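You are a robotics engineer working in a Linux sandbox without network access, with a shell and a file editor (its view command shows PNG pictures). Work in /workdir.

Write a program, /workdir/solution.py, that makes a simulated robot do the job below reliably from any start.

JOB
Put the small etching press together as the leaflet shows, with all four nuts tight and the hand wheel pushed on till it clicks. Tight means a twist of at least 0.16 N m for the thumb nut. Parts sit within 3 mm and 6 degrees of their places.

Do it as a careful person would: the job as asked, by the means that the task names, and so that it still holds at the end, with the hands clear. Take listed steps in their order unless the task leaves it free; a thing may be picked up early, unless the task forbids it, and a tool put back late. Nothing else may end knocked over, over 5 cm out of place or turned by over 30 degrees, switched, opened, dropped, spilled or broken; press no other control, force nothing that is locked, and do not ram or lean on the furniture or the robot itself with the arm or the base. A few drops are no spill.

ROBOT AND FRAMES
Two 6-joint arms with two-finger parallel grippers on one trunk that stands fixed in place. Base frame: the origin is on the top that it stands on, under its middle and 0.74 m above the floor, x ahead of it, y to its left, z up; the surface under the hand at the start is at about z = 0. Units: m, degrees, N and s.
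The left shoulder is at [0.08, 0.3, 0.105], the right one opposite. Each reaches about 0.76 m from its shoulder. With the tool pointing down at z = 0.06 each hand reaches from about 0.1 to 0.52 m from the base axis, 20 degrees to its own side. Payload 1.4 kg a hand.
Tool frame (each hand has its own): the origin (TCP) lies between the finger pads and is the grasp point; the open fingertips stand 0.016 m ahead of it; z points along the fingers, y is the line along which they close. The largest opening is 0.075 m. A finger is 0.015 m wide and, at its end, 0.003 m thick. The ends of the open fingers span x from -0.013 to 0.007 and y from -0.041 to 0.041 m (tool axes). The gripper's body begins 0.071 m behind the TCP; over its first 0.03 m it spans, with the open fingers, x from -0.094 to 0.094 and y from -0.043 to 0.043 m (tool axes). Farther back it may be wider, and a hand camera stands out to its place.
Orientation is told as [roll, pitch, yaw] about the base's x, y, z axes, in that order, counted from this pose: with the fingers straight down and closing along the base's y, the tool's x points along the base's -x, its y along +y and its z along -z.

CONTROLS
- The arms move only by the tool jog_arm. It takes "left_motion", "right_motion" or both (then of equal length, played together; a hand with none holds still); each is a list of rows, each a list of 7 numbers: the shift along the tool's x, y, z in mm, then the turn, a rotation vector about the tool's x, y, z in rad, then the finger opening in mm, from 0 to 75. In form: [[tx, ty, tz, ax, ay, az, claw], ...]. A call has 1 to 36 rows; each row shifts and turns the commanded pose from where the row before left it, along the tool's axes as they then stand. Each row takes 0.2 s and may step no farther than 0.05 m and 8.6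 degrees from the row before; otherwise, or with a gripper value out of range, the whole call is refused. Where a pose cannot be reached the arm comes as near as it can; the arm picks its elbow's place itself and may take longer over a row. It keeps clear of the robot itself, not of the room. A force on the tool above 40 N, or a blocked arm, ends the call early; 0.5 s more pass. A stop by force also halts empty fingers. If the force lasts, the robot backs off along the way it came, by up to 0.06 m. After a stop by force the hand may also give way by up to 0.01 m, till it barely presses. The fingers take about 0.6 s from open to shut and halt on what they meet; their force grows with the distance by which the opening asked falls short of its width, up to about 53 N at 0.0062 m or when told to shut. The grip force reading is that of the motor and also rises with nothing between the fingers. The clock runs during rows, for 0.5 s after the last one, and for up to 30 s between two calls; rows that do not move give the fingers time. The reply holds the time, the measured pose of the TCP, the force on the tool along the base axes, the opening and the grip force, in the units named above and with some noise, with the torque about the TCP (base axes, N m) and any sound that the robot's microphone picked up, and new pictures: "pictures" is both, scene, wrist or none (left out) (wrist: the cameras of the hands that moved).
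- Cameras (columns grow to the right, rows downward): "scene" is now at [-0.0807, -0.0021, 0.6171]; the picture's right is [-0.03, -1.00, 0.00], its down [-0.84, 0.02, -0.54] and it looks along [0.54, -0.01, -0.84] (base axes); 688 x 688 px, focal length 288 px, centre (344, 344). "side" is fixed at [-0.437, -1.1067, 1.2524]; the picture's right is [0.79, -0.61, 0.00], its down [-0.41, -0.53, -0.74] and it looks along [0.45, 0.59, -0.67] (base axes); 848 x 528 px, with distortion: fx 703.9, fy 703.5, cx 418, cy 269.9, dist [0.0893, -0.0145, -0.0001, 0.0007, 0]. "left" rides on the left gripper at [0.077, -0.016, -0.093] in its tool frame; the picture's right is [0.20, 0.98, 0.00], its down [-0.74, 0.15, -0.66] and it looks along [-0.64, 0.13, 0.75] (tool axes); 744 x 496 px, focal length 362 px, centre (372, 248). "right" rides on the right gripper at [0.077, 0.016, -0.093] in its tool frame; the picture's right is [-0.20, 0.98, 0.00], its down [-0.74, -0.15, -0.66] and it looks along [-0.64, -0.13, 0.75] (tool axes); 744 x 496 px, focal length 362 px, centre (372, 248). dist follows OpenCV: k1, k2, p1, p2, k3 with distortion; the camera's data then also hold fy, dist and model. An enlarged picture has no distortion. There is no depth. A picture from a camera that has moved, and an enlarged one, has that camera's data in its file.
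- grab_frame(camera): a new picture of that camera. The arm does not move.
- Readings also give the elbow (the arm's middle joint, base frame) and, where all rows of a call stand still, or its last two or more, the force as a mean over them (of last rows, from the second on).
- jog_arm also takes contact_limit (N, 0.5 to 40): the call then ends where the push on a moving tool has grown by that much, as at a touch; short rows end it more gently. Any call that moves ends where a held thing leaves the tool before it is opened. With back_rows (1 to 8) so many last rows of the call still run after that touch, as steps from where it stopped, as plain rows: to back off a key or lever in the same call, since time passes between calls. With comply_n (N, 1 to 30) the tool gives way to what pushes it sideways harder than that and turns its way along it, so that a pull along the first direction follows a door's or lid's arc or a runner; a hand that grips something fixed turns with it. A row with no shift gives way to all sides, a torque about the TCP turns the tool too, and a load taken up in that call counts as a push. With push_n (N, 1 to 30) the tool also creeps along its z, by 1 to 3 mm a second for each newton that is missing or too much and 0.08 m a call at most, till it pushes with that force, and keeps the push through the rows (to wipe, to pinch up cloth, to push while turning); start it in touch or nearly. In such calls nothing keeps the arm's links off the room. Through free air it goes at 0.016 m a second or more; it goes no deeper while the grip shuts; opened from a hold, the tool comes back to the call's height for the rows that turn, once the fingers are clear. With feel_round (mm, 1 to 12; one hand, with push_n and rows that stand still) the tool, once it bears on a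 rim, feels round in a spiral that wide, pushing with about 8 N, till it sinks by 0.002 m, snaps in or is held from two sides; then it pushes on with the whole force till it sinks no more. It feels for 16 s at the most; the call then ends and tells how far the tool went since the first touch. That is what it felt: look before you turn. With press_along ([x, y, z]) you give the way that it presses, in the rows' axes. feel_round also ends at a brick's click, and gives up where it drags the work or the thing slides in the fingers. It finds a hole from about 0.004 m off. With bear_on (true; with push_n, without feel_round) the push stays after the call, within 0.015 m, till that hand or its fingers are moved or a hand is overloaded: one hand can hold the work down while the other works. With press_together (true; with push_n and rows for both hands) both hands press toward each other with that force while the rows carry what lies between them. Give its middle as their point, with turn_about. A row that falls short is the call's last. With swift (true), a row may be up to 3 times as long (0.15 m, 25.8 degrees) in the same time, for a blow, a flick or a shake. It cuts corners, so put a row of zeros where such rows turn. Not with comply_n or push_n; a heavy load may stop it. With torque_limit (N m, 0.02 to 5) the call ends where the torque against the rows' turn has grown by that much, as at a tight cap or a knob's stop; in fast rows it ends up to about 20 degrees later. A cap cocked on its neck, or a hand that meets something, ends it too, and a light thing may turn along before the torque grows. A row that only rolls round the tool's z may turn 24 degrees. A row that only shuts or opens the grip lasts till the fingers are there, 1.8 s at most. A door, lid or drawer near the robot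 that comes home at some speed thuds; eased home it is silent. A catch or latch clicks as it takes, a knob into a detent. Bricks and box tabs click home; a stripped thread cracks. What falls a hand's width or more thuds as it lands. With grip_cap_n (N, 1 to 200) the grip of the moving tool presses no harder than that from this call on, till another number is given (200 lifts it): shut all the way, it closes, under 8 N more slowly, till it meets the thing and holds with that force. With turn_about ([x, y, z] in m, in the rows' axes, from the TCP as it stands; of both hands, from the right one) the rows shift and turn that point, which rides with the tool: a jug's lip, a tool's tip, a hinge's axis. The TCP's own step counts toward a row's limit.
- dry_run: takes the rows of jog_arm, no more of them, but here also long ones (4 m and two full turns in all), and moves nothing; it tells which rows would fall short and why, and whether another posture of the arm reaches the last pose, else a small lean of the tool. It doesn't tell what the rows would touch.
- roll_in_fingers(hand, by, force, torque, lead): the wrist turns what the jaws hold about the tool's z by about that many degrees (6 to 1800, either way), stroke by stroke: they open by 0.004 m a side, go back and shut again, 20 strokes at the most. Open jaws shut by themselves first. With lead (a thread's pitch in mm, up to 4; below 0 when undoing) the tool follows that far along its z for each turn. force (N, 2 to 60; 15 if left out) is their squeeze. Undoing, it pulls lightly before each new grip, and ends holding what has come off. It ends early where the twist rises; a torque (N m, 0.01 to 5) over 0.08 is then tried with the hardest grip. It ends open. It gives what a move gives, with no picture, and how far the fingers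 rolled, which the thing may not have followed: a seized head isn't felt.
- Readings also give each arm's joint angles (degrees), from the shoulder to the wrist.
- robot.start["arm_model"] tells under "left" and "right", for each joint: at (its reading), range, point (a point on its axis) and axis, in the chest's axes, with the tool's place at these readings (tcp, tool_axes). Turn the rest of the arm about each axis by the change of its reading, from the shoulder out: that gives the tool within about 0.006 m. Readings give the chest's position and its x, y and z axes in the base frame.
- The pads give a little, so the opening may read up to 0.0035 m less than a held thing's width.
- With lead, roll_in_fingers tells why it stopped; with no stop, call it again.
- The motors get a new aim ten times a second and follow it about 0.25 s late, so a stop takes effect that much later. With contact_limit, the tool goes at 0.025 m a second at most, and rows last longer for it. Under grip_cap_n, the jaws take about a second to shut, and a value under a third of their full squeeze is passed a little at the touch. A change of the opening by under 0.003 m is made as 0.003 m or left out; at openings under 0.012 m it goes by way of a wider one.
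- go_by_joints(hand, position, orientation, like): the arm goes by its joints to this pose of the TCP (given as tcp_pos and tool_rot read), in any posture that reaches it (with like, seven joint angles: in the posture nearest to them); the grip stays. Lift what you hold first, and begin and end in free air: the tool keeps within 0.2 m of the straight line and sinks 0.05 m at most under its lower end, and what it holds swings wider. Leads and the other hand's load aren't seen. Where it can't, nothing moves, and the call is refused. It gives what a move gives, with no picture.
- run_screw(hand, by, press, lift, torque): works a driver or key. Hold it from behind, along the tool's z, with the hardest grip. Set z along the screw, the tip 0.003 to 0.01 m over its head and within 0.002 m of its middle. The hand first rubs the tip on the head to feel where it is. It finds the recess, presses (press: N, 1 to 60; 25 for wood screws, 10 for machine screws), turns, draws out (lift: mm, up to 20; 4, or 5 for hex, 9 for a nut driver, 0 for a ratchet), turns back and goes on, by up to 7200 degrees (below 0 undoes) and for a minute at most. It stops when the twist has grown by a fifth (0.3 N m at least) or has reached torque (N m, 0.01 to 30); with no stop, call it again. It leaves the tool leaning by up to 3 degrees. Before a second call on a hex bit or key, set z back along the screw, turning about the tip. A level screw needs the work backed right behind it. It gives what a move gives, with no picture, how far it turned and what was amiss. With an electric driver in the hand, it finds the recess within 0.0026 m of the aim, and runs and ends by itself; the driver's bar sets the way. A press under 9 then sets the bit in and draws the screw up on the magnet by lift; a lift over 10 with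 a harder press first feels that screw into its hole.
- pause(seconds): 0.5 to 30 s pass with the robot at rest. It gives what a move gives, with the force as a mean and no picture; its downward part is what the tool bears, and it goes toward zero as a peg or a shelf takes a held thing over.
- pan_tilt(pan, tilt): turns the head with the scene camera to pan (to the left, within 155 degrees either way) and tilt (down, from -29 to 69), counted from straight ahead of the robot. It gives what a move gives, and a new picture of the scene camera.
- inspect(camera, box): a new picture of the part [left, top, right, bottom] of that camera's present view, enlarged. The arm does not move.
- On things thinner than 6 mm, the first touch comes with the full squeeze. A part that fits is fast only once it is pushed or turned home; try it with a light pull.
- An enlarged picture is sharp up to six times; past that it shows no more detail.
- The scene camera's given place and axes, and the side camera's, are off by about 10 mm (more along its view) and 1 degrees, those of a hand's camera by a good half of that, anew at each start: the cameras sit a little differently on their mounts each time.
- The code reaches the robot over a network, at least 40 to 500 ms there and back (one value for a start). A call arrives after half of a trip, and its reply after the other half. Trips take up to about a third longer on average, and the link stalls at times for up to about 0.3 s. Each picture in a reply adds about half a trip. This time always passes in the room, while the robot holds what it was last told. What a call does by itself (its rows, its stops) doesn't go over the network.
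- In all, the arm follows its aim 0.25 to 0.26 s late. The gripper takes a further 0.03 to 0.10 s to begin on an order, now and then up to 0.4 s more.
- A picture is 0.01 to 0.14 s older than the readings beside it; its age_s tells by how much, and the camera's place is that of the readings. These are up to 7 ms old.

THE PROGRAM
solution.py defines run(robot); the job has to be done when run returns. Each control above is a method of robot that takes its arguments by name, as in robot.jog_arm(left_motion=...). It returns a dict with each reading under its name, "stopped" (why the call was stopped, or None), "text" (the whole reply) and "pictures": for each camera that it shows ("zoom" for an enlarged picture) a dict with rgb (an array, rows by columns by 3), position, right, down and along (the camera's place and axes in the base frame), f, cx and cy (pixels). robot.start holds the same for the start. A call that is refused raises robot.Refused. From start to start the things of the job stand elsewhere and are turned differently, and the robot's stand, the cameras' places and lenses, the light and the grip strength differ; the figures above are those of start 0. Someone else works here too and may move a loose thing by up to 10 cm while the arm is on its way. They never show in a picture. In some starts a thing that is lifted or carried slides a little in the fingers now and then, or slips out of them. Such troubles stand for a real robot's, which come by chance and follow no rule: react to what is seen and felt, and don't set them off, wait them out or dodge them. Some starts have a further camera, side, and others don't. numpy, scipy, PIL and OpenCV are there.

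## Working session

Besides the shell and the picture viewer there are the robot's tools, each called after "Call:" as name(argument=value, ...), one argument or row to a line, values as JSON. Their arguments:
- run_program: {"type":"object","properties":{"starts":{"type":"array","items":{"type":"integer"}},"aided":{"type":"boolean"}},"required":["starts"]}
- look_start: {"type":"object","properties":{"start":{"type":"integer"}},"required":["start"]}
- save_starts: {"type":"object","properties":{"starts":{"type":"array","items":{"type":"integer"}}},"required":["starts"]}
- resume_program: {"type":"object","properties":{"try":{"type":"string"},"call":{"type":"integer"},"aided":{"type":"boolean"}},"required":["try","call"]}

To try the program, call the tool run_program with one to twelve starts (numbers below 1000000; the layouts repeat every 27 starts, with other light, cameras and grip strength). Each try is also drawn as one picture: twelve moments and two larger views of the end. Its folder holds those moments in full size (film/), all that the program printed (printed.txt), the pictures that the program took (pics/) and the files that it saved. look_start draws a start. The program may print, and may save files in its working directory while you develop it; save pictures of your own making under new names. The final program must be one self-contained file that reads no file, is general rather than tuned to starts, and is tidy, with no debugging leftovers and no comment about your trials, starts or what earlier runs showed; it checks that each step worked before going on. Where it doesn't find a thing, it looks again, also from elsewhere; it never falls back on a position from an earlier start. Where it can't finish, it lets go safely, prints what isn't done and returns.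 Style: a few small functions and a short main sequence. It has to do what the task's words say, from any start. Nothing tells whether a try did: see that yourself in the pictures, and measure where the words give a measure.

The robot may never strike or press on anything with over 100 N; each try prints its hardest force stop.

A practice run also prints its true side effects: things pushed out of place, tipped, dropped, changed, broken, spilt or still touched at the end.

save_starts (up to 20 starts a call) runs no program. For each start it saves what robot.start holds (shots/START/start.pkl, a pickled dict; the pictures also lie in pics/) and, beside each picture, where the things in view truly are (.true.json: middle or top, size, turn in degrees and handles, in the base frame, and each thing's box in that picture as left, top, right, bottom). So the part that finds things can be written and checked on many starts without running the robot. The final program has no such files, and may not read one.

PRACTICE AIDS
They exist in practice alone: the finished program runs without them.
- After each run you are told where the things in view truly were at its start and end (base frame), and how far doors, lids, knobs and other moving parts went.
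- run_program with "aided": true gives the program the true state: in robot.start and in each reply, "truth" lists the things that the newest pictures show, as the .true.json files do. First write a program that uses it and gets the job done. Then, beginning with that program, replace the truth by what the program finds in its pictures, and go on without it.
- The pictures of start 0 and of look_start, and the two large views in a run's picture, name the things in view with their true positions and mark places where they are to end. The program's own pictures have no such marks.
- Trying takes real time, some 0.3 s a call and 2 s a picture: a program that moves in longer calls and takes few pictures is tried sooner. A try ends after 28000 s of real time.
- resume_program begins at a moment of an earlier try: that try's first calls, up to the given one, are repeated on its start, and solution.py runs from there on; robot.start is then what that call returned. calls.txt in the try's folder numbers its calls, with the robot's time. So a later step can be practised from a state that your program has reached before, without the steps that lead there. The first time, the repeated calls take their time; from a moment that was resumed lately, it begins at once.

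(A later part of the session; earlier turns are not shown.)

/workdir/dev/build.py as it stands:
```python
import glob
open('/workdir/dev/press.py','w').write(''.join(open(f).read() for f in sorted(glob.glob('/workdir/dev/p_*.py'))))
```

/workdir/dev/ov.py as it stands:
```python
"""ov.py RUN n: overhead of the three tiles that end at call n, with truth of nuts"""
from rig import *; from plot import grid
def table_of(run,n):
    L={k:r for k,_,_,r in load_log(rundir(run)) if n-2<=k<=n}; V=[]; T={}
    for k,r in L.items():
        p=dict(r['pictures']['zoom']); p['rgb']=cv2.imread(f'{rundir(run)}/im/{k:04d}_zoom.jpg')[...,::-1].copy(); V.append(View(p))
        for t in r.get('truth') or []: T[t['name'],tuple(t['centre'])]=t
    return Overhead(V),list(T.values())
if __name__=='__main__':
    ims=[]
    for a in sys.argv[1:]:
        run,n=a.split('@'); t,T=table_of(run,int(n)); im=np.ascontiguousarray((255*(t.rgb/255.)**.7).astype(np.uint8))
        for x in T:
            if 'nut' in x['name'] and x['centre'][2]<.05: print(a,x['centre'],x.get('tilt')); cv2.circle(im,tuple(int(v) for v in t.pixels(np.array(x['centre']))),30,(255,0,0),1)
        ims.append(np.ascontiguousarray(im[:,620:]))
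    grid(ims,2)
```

```bash
cd /workdir/dev && mkdir -p old51 && cp p_*.py old51/ && ls && wc -l p_*.py
```

```text
__pycache__
a1.py
bar1.py
bar2.py
bd.py
bed1.py
bed2.py
bfit.py
bt.py
bt2.py
bt3.py
bt4.py
build.py
c1.py
cal.py
cl.py
crop.py
d1.py
d2.py
dr.py
drop1.py
e.py
ed.py
f1.pkl
f1.py
f2.pkl
f2.py
f3.py
f4.py
fb.py
fd.py
fe.py
final.py
flip1.py
flip2.py
fm.py
fm2.py
fq.py
fs.py
full.py
fz.py
hf.py
hs.py
hz.py
inj.py
k1.py
k2.py
k3.py
kin.py
lay.py
lay2.py
lg.py
lv.py
ly.py
mir.py
mot.py
mv.py
nuty.py
odd.py
off.py
old26
old28
old32
old33
old34
old37
old38
old41
old43
old47
old51
ov.py
ov2.py
ov3.py
ov4.py
ov5.py
p_1geo.py
p_2vis.py
p_3arm.py
p_4find.py
p_5job.py
p_6part.py
p_7nut.py
p_8wheel.py
p_9main.py
pfit.py
pl1.py
plot.py
press.py
rc.py
rig.py
rm1.py
rm2.py
rm3.py
s1.py
s2.py
show.py
slid.py
sol_full26.py
sub.py
sv.py
sv1.py
sv2.py
sv3.py
sv4.py
sv5.py
sv6.py
sv7.py
sv8.py
sz.py
t1.py
tb.py
tr1.py
tr2.py
tr3.py
tr4.py
tt.py
tv.py
v1.py
vis.py
w1.py
w2.py
w3.py
w4.py
wf.py
ws.py
zm.py
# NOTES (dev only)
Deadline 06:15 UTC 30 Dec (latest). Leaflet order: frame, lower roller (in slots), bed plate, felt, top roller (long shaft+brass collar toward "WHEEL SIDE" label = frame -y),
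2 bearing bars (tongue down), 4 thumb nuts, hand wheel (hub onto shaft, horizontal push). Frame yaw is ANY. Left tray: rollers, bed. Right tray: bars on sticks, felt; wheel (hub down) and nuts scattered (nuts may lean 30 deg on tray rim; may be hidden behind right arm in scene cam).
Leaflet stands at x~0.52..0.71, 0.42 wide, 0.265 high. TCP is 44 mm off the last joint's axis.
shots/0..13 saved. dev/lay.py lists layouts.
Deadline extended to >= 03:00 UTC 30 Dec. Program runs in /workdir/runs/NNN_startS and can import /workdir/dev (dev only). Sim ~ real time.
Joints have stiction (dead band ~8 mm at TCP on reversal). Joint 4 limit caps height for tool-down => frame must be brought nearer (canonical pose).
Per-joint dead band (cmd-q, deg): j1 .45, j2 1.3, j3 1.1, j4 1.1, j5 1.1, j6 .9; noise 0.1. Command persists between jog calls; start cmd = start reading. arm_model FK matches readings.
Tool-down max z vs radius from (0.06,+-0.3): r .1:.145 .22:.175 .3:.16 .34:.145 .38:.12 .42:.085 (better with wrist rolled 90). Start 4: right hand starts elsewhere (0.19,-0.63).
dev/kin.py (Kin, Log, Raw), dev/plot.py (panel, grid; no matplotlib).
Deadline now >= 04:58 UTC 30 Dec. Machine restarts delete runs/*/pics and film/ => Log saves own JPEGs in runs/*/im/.
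Wrist cam: fingers enter from picture bottom, tips near (283,225)/(510,187) right cam at 75 mm; camera is a ~25mm cube on a stalk. Pole base near (0.04,0).
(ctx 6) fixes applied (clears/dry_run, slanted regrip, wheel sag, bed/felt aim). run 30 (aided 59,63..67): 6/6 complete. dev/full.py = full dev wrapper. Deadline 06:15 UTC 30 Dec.
(ctx 6) dev/final.py OUT = clean file; odd.py/slid.py/ov.py tools. drag limited to x>.15 (pole). Part.aim added.
run 31 = own drop tests (nuts flip 1/3, wheel 1/2; not handled). run 32 = injected drops (dev/inj.py)
(ctx 7) felt aim 0,.3; acceptance vs true seat; held-up guard; adrift both arms. run 33 = first unaided (logged) on 14..20
run 33 crashed (wrapper bug), layouts 14-19 used. Layouts 15,16: fittings tray blocks the centre => need station y~.105 + left arm for everything
share_out/free_spot/clutter/grips list written. run 34 = aided 41,42,43,46(forced mirror via dev/mir.py),69,70
(ctx 8) run 34: 43 bed shifted by relay put-down (arms' frames differ 20 mm) -> per-arm drift; 41 frame too near pole for wheel hover
per-arm offset, station .21, well_held applied. run 36 = unaided logged on 20..25
  221 p_1geo.py
  128 p_2vis.py
  299 p_3arm.py
  145 p_4find.py
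  204 p_5job.py
  383 p_6part.py
   58 p_7nut.py
   52 p_8wheel.py
  150 p_9main.py
 1640 total
```

```bash
cd /workdir/dev && cat full.py && cat sv8.py && cat final.py && ls ../runs | tail -30
```

```text
import sys; sys.path.insert(0,'/workdir/dev')
from rig import *
def run(robot):
    robot=hook(robot); snapshots()
    P.run(robot); report(P.last_job)
"""first survey with the current code: errors of parts, trays; chosen grips of nuts near a rim"""
from ov import *
for run in sys.argv[1:]:
    n=int([l for l in open(rundir(run)+'/notes.txt') if 'SURVEY' in l][0].split()[0])
    t,T=table_of(run,n); job=type('J',(),dict(frame=None,drift=np.eye(4),built=SHAPES['frame'],frame_moved=lambda s,to:setattr(s,'frame',to)))(); find_frame(job,t)
    trays=t.trays(); f=t.parts([p.name for p in [LOWER_ROLLER, BED, FELT, TOP_ROLLER, *BARS, *NUTS, WHEEL]])
    F=[x for x in T if x['name']=='press frame']; s=f'{run} trays {len(trays)} found {[len(v) for v in f.values()]}'
    if F:
        o=np.array(F[0]['centre'][:2])-job.frame[:2,3]; e=[]
        for name,ps in f.items():
            c=[x['centre'] for x in T if x['name'].startswith(name)]
            e+=[min(norm(k[:2]-p[:2,3]-o) for k in c) for p in ps if c and name!='top roller']
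        s+=f" yaw {wrap(F[0]['yaw']+180-yaw_of(job.frame)):.0f} off {(o*1e3).round()} err {np.round(np.array(e)*1e3).astype(int).tolist()}"
    for at in f['thumb nut']:
        for tr_ in trays:
            d=.124-np.abs(apply(inv(tr_),at[:3,3])[:2]).max()
            if abs(d)<.022: s+=f' rim {d*1e3:.0f}'
    print(s,flush=True)
"""writes the clean program"""
import glob,re,sys
s=''.join(open(f).read() for f in sorted(glob.glob('/workdir/dev/p_*.py')))
s=''.join(l for l in s.splitlines(True) if not re.match(r'\s*note\(',l))
open(sys.argv[1],'w').write(s); compile(s,'x','exec')
print(len(s.splitlines()),'lines; longest',max(map(len,s.splitlines())),[w for w in('note','fmt(','robot_log') if w in s])
039_start0
039_start1
040_start0
040_start1
041_start104
041_start95
041_start96
041_start97
041_start98
041_start99
042_start1
043_start108
043_start110
043_start112
043_start115
043_start122
043_start123
044_start123
045_start122
046_start122
047_start135
047_start138
047_start150
047_start151
047_start155
047_start158
048_start151
049_start151
050_start151
051_start151
```

```bash
cd /workdir/dev && python3 build.py && time python3 sv8.py 47.135 47.138 47.150 47.151 47.155 47.158 43.108 43.110 2>&1 | tail -12
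```

```text
47.135 trays 2 found [1, 1, 1, 2, 1, 4, 1] rim -7
47.138 trays 2 found [1, 1, 1, 2, 1, 4, 1] rim -18 rim -16
47.150 trays 2 found [1, 1, 1, 2, 1, 4, 1]
47.151 trays 2 found [1, 1, 1, 2, 1, 4, 1] rim 20
47.155 trays 2 found [1, 1, 1, 2, 1, 4, 1]
47.158 trays 2 found [1, 1, 1, 2, 1, 4, 1] rim 12
43.108 trays 2 found [1, 1, 1, 2, 1, 4, 1] rim -13
43.110 trays 2 found [1, 1, 1, 2, 1, 4, 1]
real	1m4.215s
user	1m49.139s
sys	0m0.388s
```

```bash
cd /workdir/dev && cat p_6part.py
```

```text
# ---------------------------------------------------------------- taking and laying in

class Part(NamedTuple):
    name: str
    side: str
    seat: np.ndarray  # in the frame
    grips: list  # in the part: the one for mounting it, then makeshifts
    width: float  # mm, between the fingers
    clear: float  # over the seat: where it clears the frame,
    rim: float  # where it meets its guides,
    slack: float  # and where it may be let go
    turns: int = 2  # in how many turns about its z it looks the same
    force: float = 200
    aim: tuple = (0, 0, 0)  # mm off the seat in the frame, to allow for how it is shifted on its way in and later

    @property
    def shape(self):
        return SHAPES[self.name]

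    @property
    def grip(self):
        return self.grips[0]

    @property
    def properly(self):
        """The same part without the makeshift grips, but for those that set it upright."""
        return self._replace(grips=[self.grip] + [grip for grip in self.grips if grip[2, 2] > -.8])

    @property
    def guided(self):
        return self.rim > .01


def across(height, depth, leans):
    """Grips across a part, at these angles to its z; the steep ones are for a part that has tipped over."""
    return [pinch(0, 0, height, 0, lean) @ shift(z=depth) for lean in leans]


LOWER_ROLLER = Part('lower roller', 'left', shift(z=.0245), [pinch(0, .0095, -.004, -90, 13)], 28, .1, .066, .014)
BED = Part('bed plate', 'left', shift(z=.0385), [pinch(.054, 0, -.002, 0, 8)], 56, .078, .004, .002, aim=(.8, .6, 0))
FELT = Part('felt', 'right', shift(z=.0445), [pinch(.047, 0, -.001, 0)], 52, .07, .001, .007, force=12, aim=(-.2, .5, 0))
TOP_ROLLER = Part('top roller', 'left', shift(z=.0625), [pinch(0, .002 * y, -.004, -90 * y, 10) for y in (1, -1)],
                  28, .064, .028, .004, turns=1, aim=(0, -.8, 0))
TIPPED_BAR = [*(pinch(-.011 * way, 0, .003, 0, 38 * way) for way in (1, -1)), *across(.003, .002, (-142, 142)),
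              *(spin('XZ', (90, turn)) @ grip for turn in (0, 180) for grip in across(0, .003, (-38, 38)))]
BARS = [Part('bearing bar', 'right', shift(0, y, .0775), [pinch(0, 0, .002, 0, 8), *TIPPED_BAR],
             16, .044, .022, .004, aim=(x, 0, 0)) for y, x in ((.041, .7), (-.041, .2))]
NUTS = [Part('thumb nut', 'right', shift(x, y, .0875),
             across(.009, .0045, (0, -15, 15, -30, 30, -57, 57)) + across(.0065, .003, (-143, 143)),
             22.6, .032, .0125, .0085, turns=24) for y in (.041, -.041) for x in (.026, -.026)]
WHEEL = Part('hand wheel', 'left', shift(0, .0535, .0625) @ spin('x', -90) @ spin('z', -90),
             across(.0225, .008, [-35]) + across(.0225, .0055, (0, -15, 15, 35, -57, 57)) + across(.021, .003, (-143, 143)),
             56, .05, .0175, .005, turns=24, aim=(0, 0, 1.7))
OFF_BED = pinch(.051, 0, .0025, 0)  # a grip on the felt that keeps the fingertips above the bed plate
UNDERSIDES = {'thumb nut': ((5.2, 0), (9.3, 4.1)), 'hand wheel': ((7.5, -2), (2.5, -2))}  # a bright and a dark ring


def holds(arm, part):
    return arm.claw == 0 and -4 < arm.width - part.width < 3


def turned(part, at):
    return [at @ spin('z', 360 * k / part.turns) for k in range(part.turns)]


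def match_part(view, part, at, ways, tries):
    """Like match. An underside that would face the camera counts for the pose if its rings show, or else against it."""
    seen, score = match(view, part.shape, at, ways, tries)
    eye = apply(inv(seen), view.pose[:3, 3])
    if part.name in UNDERSIDES and eye[2] < -.3 * norm(eye):
        bright, dark = (np.median(view.colours_at(apply(seen, MM * drum([ring])))[:, 0]) for ring in UNDERSIDES[part.name])
        score += .15 if bright > 2 * dark else -.15
    return seen, score


def turned_over(part):
    """The half turn that leaves a part's widest band where it is."""
    band = part.shape.corners[norm(part.shape.corners[:, :2], axis=1) > .49 * part.width * MM]
    return shift(z=2 * band[:, 2].mean()) @ spin('y', 180)


def tongue_shows(view, bar):
    """Whether the middle of a bearing bar's upper face gets sharply both brighter and darker along its length."""
    points = MM * np.array(box(np.arange(-12, 12.1, .5), (-2, 0, 2), (5 + 9 * np.sign(bar[2, 2]),)))
    line = np.log(view.colours_at(apply(bar, points))[:, 1].reshape(-1, 3).mean(1) + 5)
    steps = line[3:] - line[:-3]
    note('TONGUE', round(float(min(steps.max(), -steps.min())), 2))
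    return min(steps.max(), -steps.min()) > .13


def see_lying(job, arm, part, at, spread):
    """A part's pose in a new picture. At first sight it may lie in any way."""
    def fit(guess, lean):
        about, turns = (guess, (3, 3, 0)) if is_round else (shift(*guess[:3, 3]), (lean, lean, 4))
        ways = np.vstack([freedom(guess, about, (6, 6, 1.5), turns), freedom(guess, view.pose, 2, .7)])
        found, merit = match_part(view, part, guess, ways * spread, int(300 * spread ** 2) + 100)
        return found, merit * (np.abs(part.shape.foot(found) - part.shape.foot(at)) < (.045, .045, .02)).all()
    view, is_round = arm.view([(job.built, job.frame_for(arm))]), part.name in ROUND
    seen, score = fit(at, .7)
    if spread > 1 and score < .95:
        other, merit = best(fit(guess, 2.5) for guess in ways_to_lie(part.name, at))
        if merit > (score + .03 if is_round else max(score + .12, .75)):
            seen, score = other, merit
        seen = seen @ spin('z', is_round * yaw_of(inv(seen) @ at))
    if score < .5:
        raise Trouble(f'the {part.name} is not where it was')
    if spread > 1 and part.name == 'bearing bar' and abs(seen[2, 2]) > .8 and tongue_shows(view, seen) == (seen[2, 2] > 0):
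        return seen @ turned_over(part)
    return seen


def see_held(arm, view, part, either_way_up=False):
    guesses = [arm.pose @ arm.held] + ([arm.pose @ arm.held @ turned_over(part)] if either_way_up else [])
    seen, score = best(match_part(view, part, at, freedom(at, arm.pose, (2, .4, 2), (.7, 4, .7)), 200) for at in guesses)
    if score < .3:
        raise Trouble(f'the {part.name} is not seen in the fingers')
    arm.held = inv(arm.pose) @ seen
    view.blockers.append((part.shape, seen))


def slant(part, grip):
    """By how many degrees a grip differs from the one for mounting."""
    return norm(gap(part.grip, grip)[3:]) / DEG


def well_held(arm, part):
    """Whether a part sits straight enough in the fingers, and not so deep that they would land before it."""
    return slant(part, inv(arm.held)) < 12 and gap(part.grip, inv(arm.held))[2] > -4 * MM


def off_rim(job, at, radius):
    """A pose moved to that side of a tray's rim on which a part that seems to overlap it must lie."""
    for tray in job.trays:
        place = apply(inv(tray), at[:3, 3])[:2]
        axis, beyond = np.abs(place).argmax(), np.abs(place).max() - .124
        at = shift(*tray[:3, axis] * np.sign(place[axis] * beyond) * max(radius - abs(beyond), 0)) @ at
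    return at


def grips(job, arm, part, at):
    """The turns of a part and grips on it with their merit, best first: room for the hand in an easy posture."""
    def rate(turn, grip):
        tool = at @ turn @ grip
        askew = max(1 - 50 * (apply(tool, body)[:, 2].min() - floor), 0) + max(8 * abs(tool[2, 1]) - 1.2, 0)
        if askew > .8:  # the hand or a fingertip would meet the table
            return turn, grip, -np.inf
        failed = sum(norm(gap(tool, other) / (.03, .03, .03, .5, .5, .5)) < 1 for other in job.tried)
        space = min(room(posts, apply(beside @ turn @ grip, hand)).min(), .008)
        makeshift = min(slant(part, grip) / 40, 1) + max(grip[2, 2] + .5, 0)
        return turn, grip, 100 * space - askew - arm.strain(tool) - makeshift - .5 * failed
    half, posts, beside, floor = part.width / 2 + 6, job.posts(), off_rim(job, at, .013), part.shape.foot(at)[2]
    body = MM * np.array(box((-90, -45, 0, 50, 95), np.linspace(-43, 43, 11), (-75,)))
    hand = np.r_[body, MM * np.array(box((-10, -6, 6), np.linspace(-half - 3, half + 3, 17), (13,)) +
                                     box((-27, 7), (-half - 6, half + 6), (-13,)) +
                                     box((-55, 7), (-half - 6, half + 6), (-44,)))]
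    return sorted((rate(turn, grip) for turn in turned(part, np.eye(4)) for grip in part.grips), key=lambda it: -it[2])


def gets_at(job, arm, tool, margin=.012):
    """Whether the hand can come down to a noted pose, and a little to each side, without meeting the robot."""
    tool, sides = job.offset(arm) @ tool, margin * np.array([(-1, 0), (0, 1), (1, 0), (0, -1)])
    around = [shift(*side, z) @ tool for z in (.025, -margin / 2) for side in sides]
    return arm.clears([shift(z=.07) @ tool @ shift(x=.02), *around])


def best_grip(job, arm, part, at):
    options = [option for option in grips(job, arm, part, at) if option[2] > -np.inf]
    for margin, (turn, grip, _) in itertools.product((.012, .004), options[:60]):
        if gets_at(job, arm, at @ turn @ grip, margin):
            return turn, grip
    job.tried += [at] * 2
    raise Trouble(f'the {arm.side} hand does not get at the {part.name}')


def size_up(job, arm, part, at):
    """Hover over a part till it is clear how it lies; gives its pose, turned to suit, and the grip for it."""
    for _ in range(4):
        turn, grip = best_grip(job, arm, part, at)
        job.tried.append(at @ turn @ grip)
        at = job.offset(arm) @ at
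        arm.travel(shift(z=.07) @ at @ turn @ grip @ shift(x=.02), HIGH)
        seen = see_lying(job, arm, part, at, 2.5)
        note('SIZE', part.name, fmt(untwist(seen)), 'tilt', round(np.arccos(min(seen[2, 2], 1)) / DEG), 'slant', round(slant(part, grip)))
        if seen[:3, 2] @ at[:3, 2] > .98:
            return seen @ turn, grip
        at = inv(job.offset(arm)) @ seen
        job.tried.pop()
    raise Trouble(f'it is not clear how the {part.name} lies')


def way_up(at, grip):
    """Axes in a part: y is the line along which the fingers close, and z is as near to straight up as can be."""
    x, y = np.cross(grip[:3, 1], at[2, :3]), grip[:3, 1]
    return pose(np.c_[x / norm(x), y, np.cross(x, y) / norm(x)])


def take(job, arm, part, at):
    """Pick a part up; leaves its pose in the tool with the arm."""
    def look():
        nonlocal seen
        seen = see_lying(job, arm, part, seen, 1)
        return seen @ up @ shift(z=.018)
    opening = min(part.width + 11, 75)
    job.use(arm).grip(opening)
    seen, grip = size_up(job, arm, part, at)
    up = way_up(seen, grip)
    arm.held = inv(grip) @ up
    arm.travel(along(seen @ up, .025) @ seen @ grip, min(seen[2, 3] + .07, HIGH))
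    arm.steer(look, 1.5 * MM, 5)
    for gain in (1, 1.5):
        height = arm.miss(seen @ up)[2]
        if not -3 * MM < height < MM:
            arm.line(along(seen @ up, -gain * height) @ arm.pose, .003, False)
    note('GRASP', part.name, fmt(arm.miss(seen @ up)))
    arm.held = shift(y=-(inv(arm.pose) @ seen)[1, 3]) @ inv(arm.pose) @ seen
    arm.grip(0, part.force)
    if not holds(arm, part) or arm.width > np.ptp(part.shape.corners @ grip[:3, 1]) / MM + .7:
        arm.grip(opening)
        raise Trouble(f'the fingers do not close on the {part.name} alone')
    job.tried.pop()
    arm.line(along(seen @ up, .03) @ arm.pose)
    see_held(arm, arm.view(), part, part.name in ROUND and well_held(arm, part))
    note('HELD', fmt(gap(inv(grip), arm.held)))


def hover(job, arm, part):
    """Go over a part's seat; gives the seat, turned as it suits the arm."""
    frame = job.frame_for(arm)
    seat = min(turned(part, part.seat), key=lambda at: arm.strain(frame @ at @ shift(z=part.rim) @ inv(arm.held)))
    above = frame @ seat @ shift(z=part.clear) @ inv(arm.held)
    job.use(arm).travel(above, max(above[2, 3], .125))
    job.brought = part
    return seat


def lay_in(job, arm, part):
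    """Aim the held part at its guides and feel it down them; where it lands on their rim, try again."""
    def look(height, aim=part.aim):
        view = arm.view()
        see_held(arm, view, part)
        return job.see_frame(arm, view) @ shift(*MM * np.array(aim)) @ seat @ shift(z=height)
    seat, near = hover(job, arm, part), part.rim + .0045
    goal = arm.steer(lambda: look(part.clear), 3.5 * MM, 3) @ shift(z=-part.clear)
    for x, y in [(0, 0), (0, 0), (.6, 0), (-.6, 0), (0, .5), (0, -.5), (1.1, .3), (-1.1, -.3), (.6, -.5), (-.6, .5)]:
        arm.slide(goal, near + .006, .006, arm.miss(goal)[2] > near)
        goal = arm.steer(lambda: look(near) @ shift(x * MM, y * MM), .7 * MM) @ shift(z=-near)
        if part.seat[2, 3] > .07:
            arm.dip(arm.miss(goal)[2] - part.rim + .004)
        arm.lower(goal)
        miss = arm.miss(look(0, (0, 0, 0)))
        note('LOW', part.name, fmt(miss))
        if miss[2] < part.slack and norm(miss[:2]) < (6 if part.guided else 1.2) * MM:
            return
    raise Trouble(f'the {part.name} does not go in')


def let_go(arm, part, away):
    arm.relax()
    arm.grip(min(part.width + 12, 75))
    arm.line(away @ arm.pose, free=False)


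def free_spot(job, part, rest, users):
    """A pose in the open at which a part suits these users (an arm and the part with its grips), the last one most.

    It lies no farther out than the shoulders or the trays, since the table may end beyond them.
    """
    def space(at):
        beyond = max(arm.distance(at) for arm, _ in users) - .45
        return min(room(posts, apply(at, spine)).min() - half.min(), .025) - max(beyond, 0)

    def plan(spot):
        at = spot @ rest
        choices = [(arm, *grips(job, arm, it._replace(turns=min(it.turns, 8)), at)[0]) for arm, it in users]
        merit = sum(choice[3] for choice in choices) + 100 * space(spot) - 3 * abs(users[-1][0].distance(at) - .23)
        return merit, at, [(arm, at @ turn @ grip) for arm, turn, grip, _ in choices]
    posts = np.vstack([job.posts(), *((x, y, .002, z) for x, y, z in job.clutter)])
    posts[posts[:, 3] > .05, 2] += .015
    half = np.abs(part.shape.corners[:, :2]).max(0)
    spine = np.outer(np.linspace(-1, 1, 5), [*half - half.min(), 0])
    sides = np.clip([.3, -.3] + [tray[1, 3] + y for tray in job.trays for y in (.1, -.1)], -.42, .42)
    grid = box(np.arange(.14, .36, .01), np.arange(min(sides), max(sides), .01), range(0, 360 // min(part.turns, 8), 45))
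    scatter = np.random.default_rng(0).uniform
    spots = sorted((flat(x, y, 0, yaw) for x, y, yaw in grid), key=lambda at: scatter(0, .003) - space(at))[:200]
    plans = sorted((plan(at) for at in spots), key=lambda it: -it[0])
    return next((at for _, at, tools in plans[:80] if all(gets_at(job, *tool) for tool in tools)), plans[0][1])


def resting(arm, part):
    """How a held part can be left: upright if the hand can lean that far, or else on its side or end, or upside down.

    Where the hand's lean falls a little short, the part counts as held less steeply and tips the rest of the way.
    """
    lean = np.arctan2(arm.held[2, 0], -arm.held[2, 2]) / DEG
    tip = 90 * np.sign(lean) * np.digitize(abs(lean), (100 if part.name in ROUND else 60, 160))
    most = {'hand wheel': 47, 'bearing bar': 57}.get(part.name, 37) if tip else 37
    fall = lean - tip - np.clip(lean - tip, -most, most)
    arm.held = shift(z=.011) @ spin('y', -fall) @ shift(z=-.011) @ arm.held
    return part.shape.laid(spin('y', tip))


def put_down(job, arm, part, takers=()):
    """Set a held part down in the open, where the takers can get at it; gives its pose."""
    rest = resting(arm, part)
    held = part._replace(grips=[inv(arm.held)], turns=part.turns if abs(rest[2, 2]) > .5 else 1)
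    if any(taker is not arm for taker, _ in takers):
        arm.park(30)
    spot = free_spot(job, held, rest, [(arm, held), *takers])
    goal, up = job.offset(arm) @ spot @ grips(job, arm, held, spot)[0][0], pose(rest[:3, :3].T)
    note('PUT', fmt(untwist(goal)))
    job.use(arm).travel(shift(z=.02) @ goal @ inv(arm.held), HIGH)
    grasp, arm.held = arm.held, arm.held @ up
    try:
        if not any(arm.lower(shift(z=-deeper) @ goal @ up) for deeper in (0, .006, .012)):
            raise Trouble(f'nothing bears the {part.name}')
    finally:
        arm.held = grasp
    at = inv(job.offset(arm)) @ upright(arm.pose @ grasp @ up, goal[2, 3]) @ inv(up)
    let_go(arm, part, shift(z=.05))
    return at


def see_seat(job, arm, part, spread=1):
    """Where the part lies in the frame, and how well it is seen there."""
    view = arm.view()
    frame = job.see_frame(arm, view)
    view.blockers.append((job.built, frame))
    seat = frame @ part.seat
    seen, score = match(view, part.shape, seat, freedom(seat, seat, (2, 2, 3), (1, 1, 2)) * spread, 400 * spread ** 2)
    return inv(frame) @ seen, score


def seated(part, at, height=.0035):
    miss = untwist(inv(part.seat) @ at)
    return norm(miss[:2]) < (2.5 if part.guided else 1.8) * MM and abs(miss[2]) < height and norm(miss[3:]) < 4 * DEG


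# ---------------------------------------------------------------- the bed plate, which rolls at a touch

ENDS = [Shape([box((a, b), (-y, y), z)], [box((-b, a), (-y, y), z)])  # of the bed plate and the felt, in the frame
        for a, b, y, z in ((62, 100, 28, (37.7, 43.7)), (30, 55, 26, (44.3, 48.3)))]


def bed_shifts(job, arm, ends):
    """How far these ends are seen to lie off their places, along the frame."""
    view = arm.view()
    frame = job.see_frame(arm, view)
    view.blockers.append((SHAPES['frame'], frame))
    fits = [match(view, end, frame, freedom(frame, frame, (5, 1.2, 0), (0, 0, .6))) for end in ends]
    note('BED', *[(fmt(gap(np.eye(4), inv(frame) @ seen)), round(float(score), 2)) for seen, score in fits])
    return np.array([(inv(frame) @ seen)[0, 3] for seen, score in fits if score > .7] or [0])


def slide_bed(job, arm, ends, off):
    """Grip the bed plate and push it along, harder each time, till the ends are seen in their places."""
    above = arm.steer(lambda: job.see_frame(arm, arm.view()) @ shift(z=.05), 1.5 * MM, 5)
    arm.slide(above, -.05, .006, True)
    arm.grip(0)
    goal = arm.pose
    try:
        for _ in range(5):
            if abs(off) > .7 * MM:
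                goal = shift(*above[:3, 0] * -off) @ goal
                arm.line(goal, MM, False)
                off = bed_shifts(job, arm, ends).mean()
    finally:
        let_go(arm, BED, shift(z=.05))


def centre_bed(job, arm=None, ends=ENDS):
    """See that the bed plate lies in the middle with the felt on it, and slide it back there if it does not."""
    arm = job.use(arm or min(job.arms, key=lambda arm: arm.distance(job.frame)))
    arm.grip(BED.width + 12)
    arm.held = inv(shift(x=.004) @ BED.seat @ BED.grip)
    for _ in range(5):
        arm.travel(job.frame_for(arm) @ shift(z=.07) @ inv(arm.held), HIGH)
        offs = bed_shifts(job, arm, ends)
        if np.abs(offs).max() < 2 * MM or abs(offs.mean()) < MM:
            return
        slide_bed(job, arm, ends, offs.mean())
    raise Trouble('the bed plate does not stay in the middle')
```

```bash
cd /workdir && cp dev/full.py solution.py
```

```text
(no output)
```

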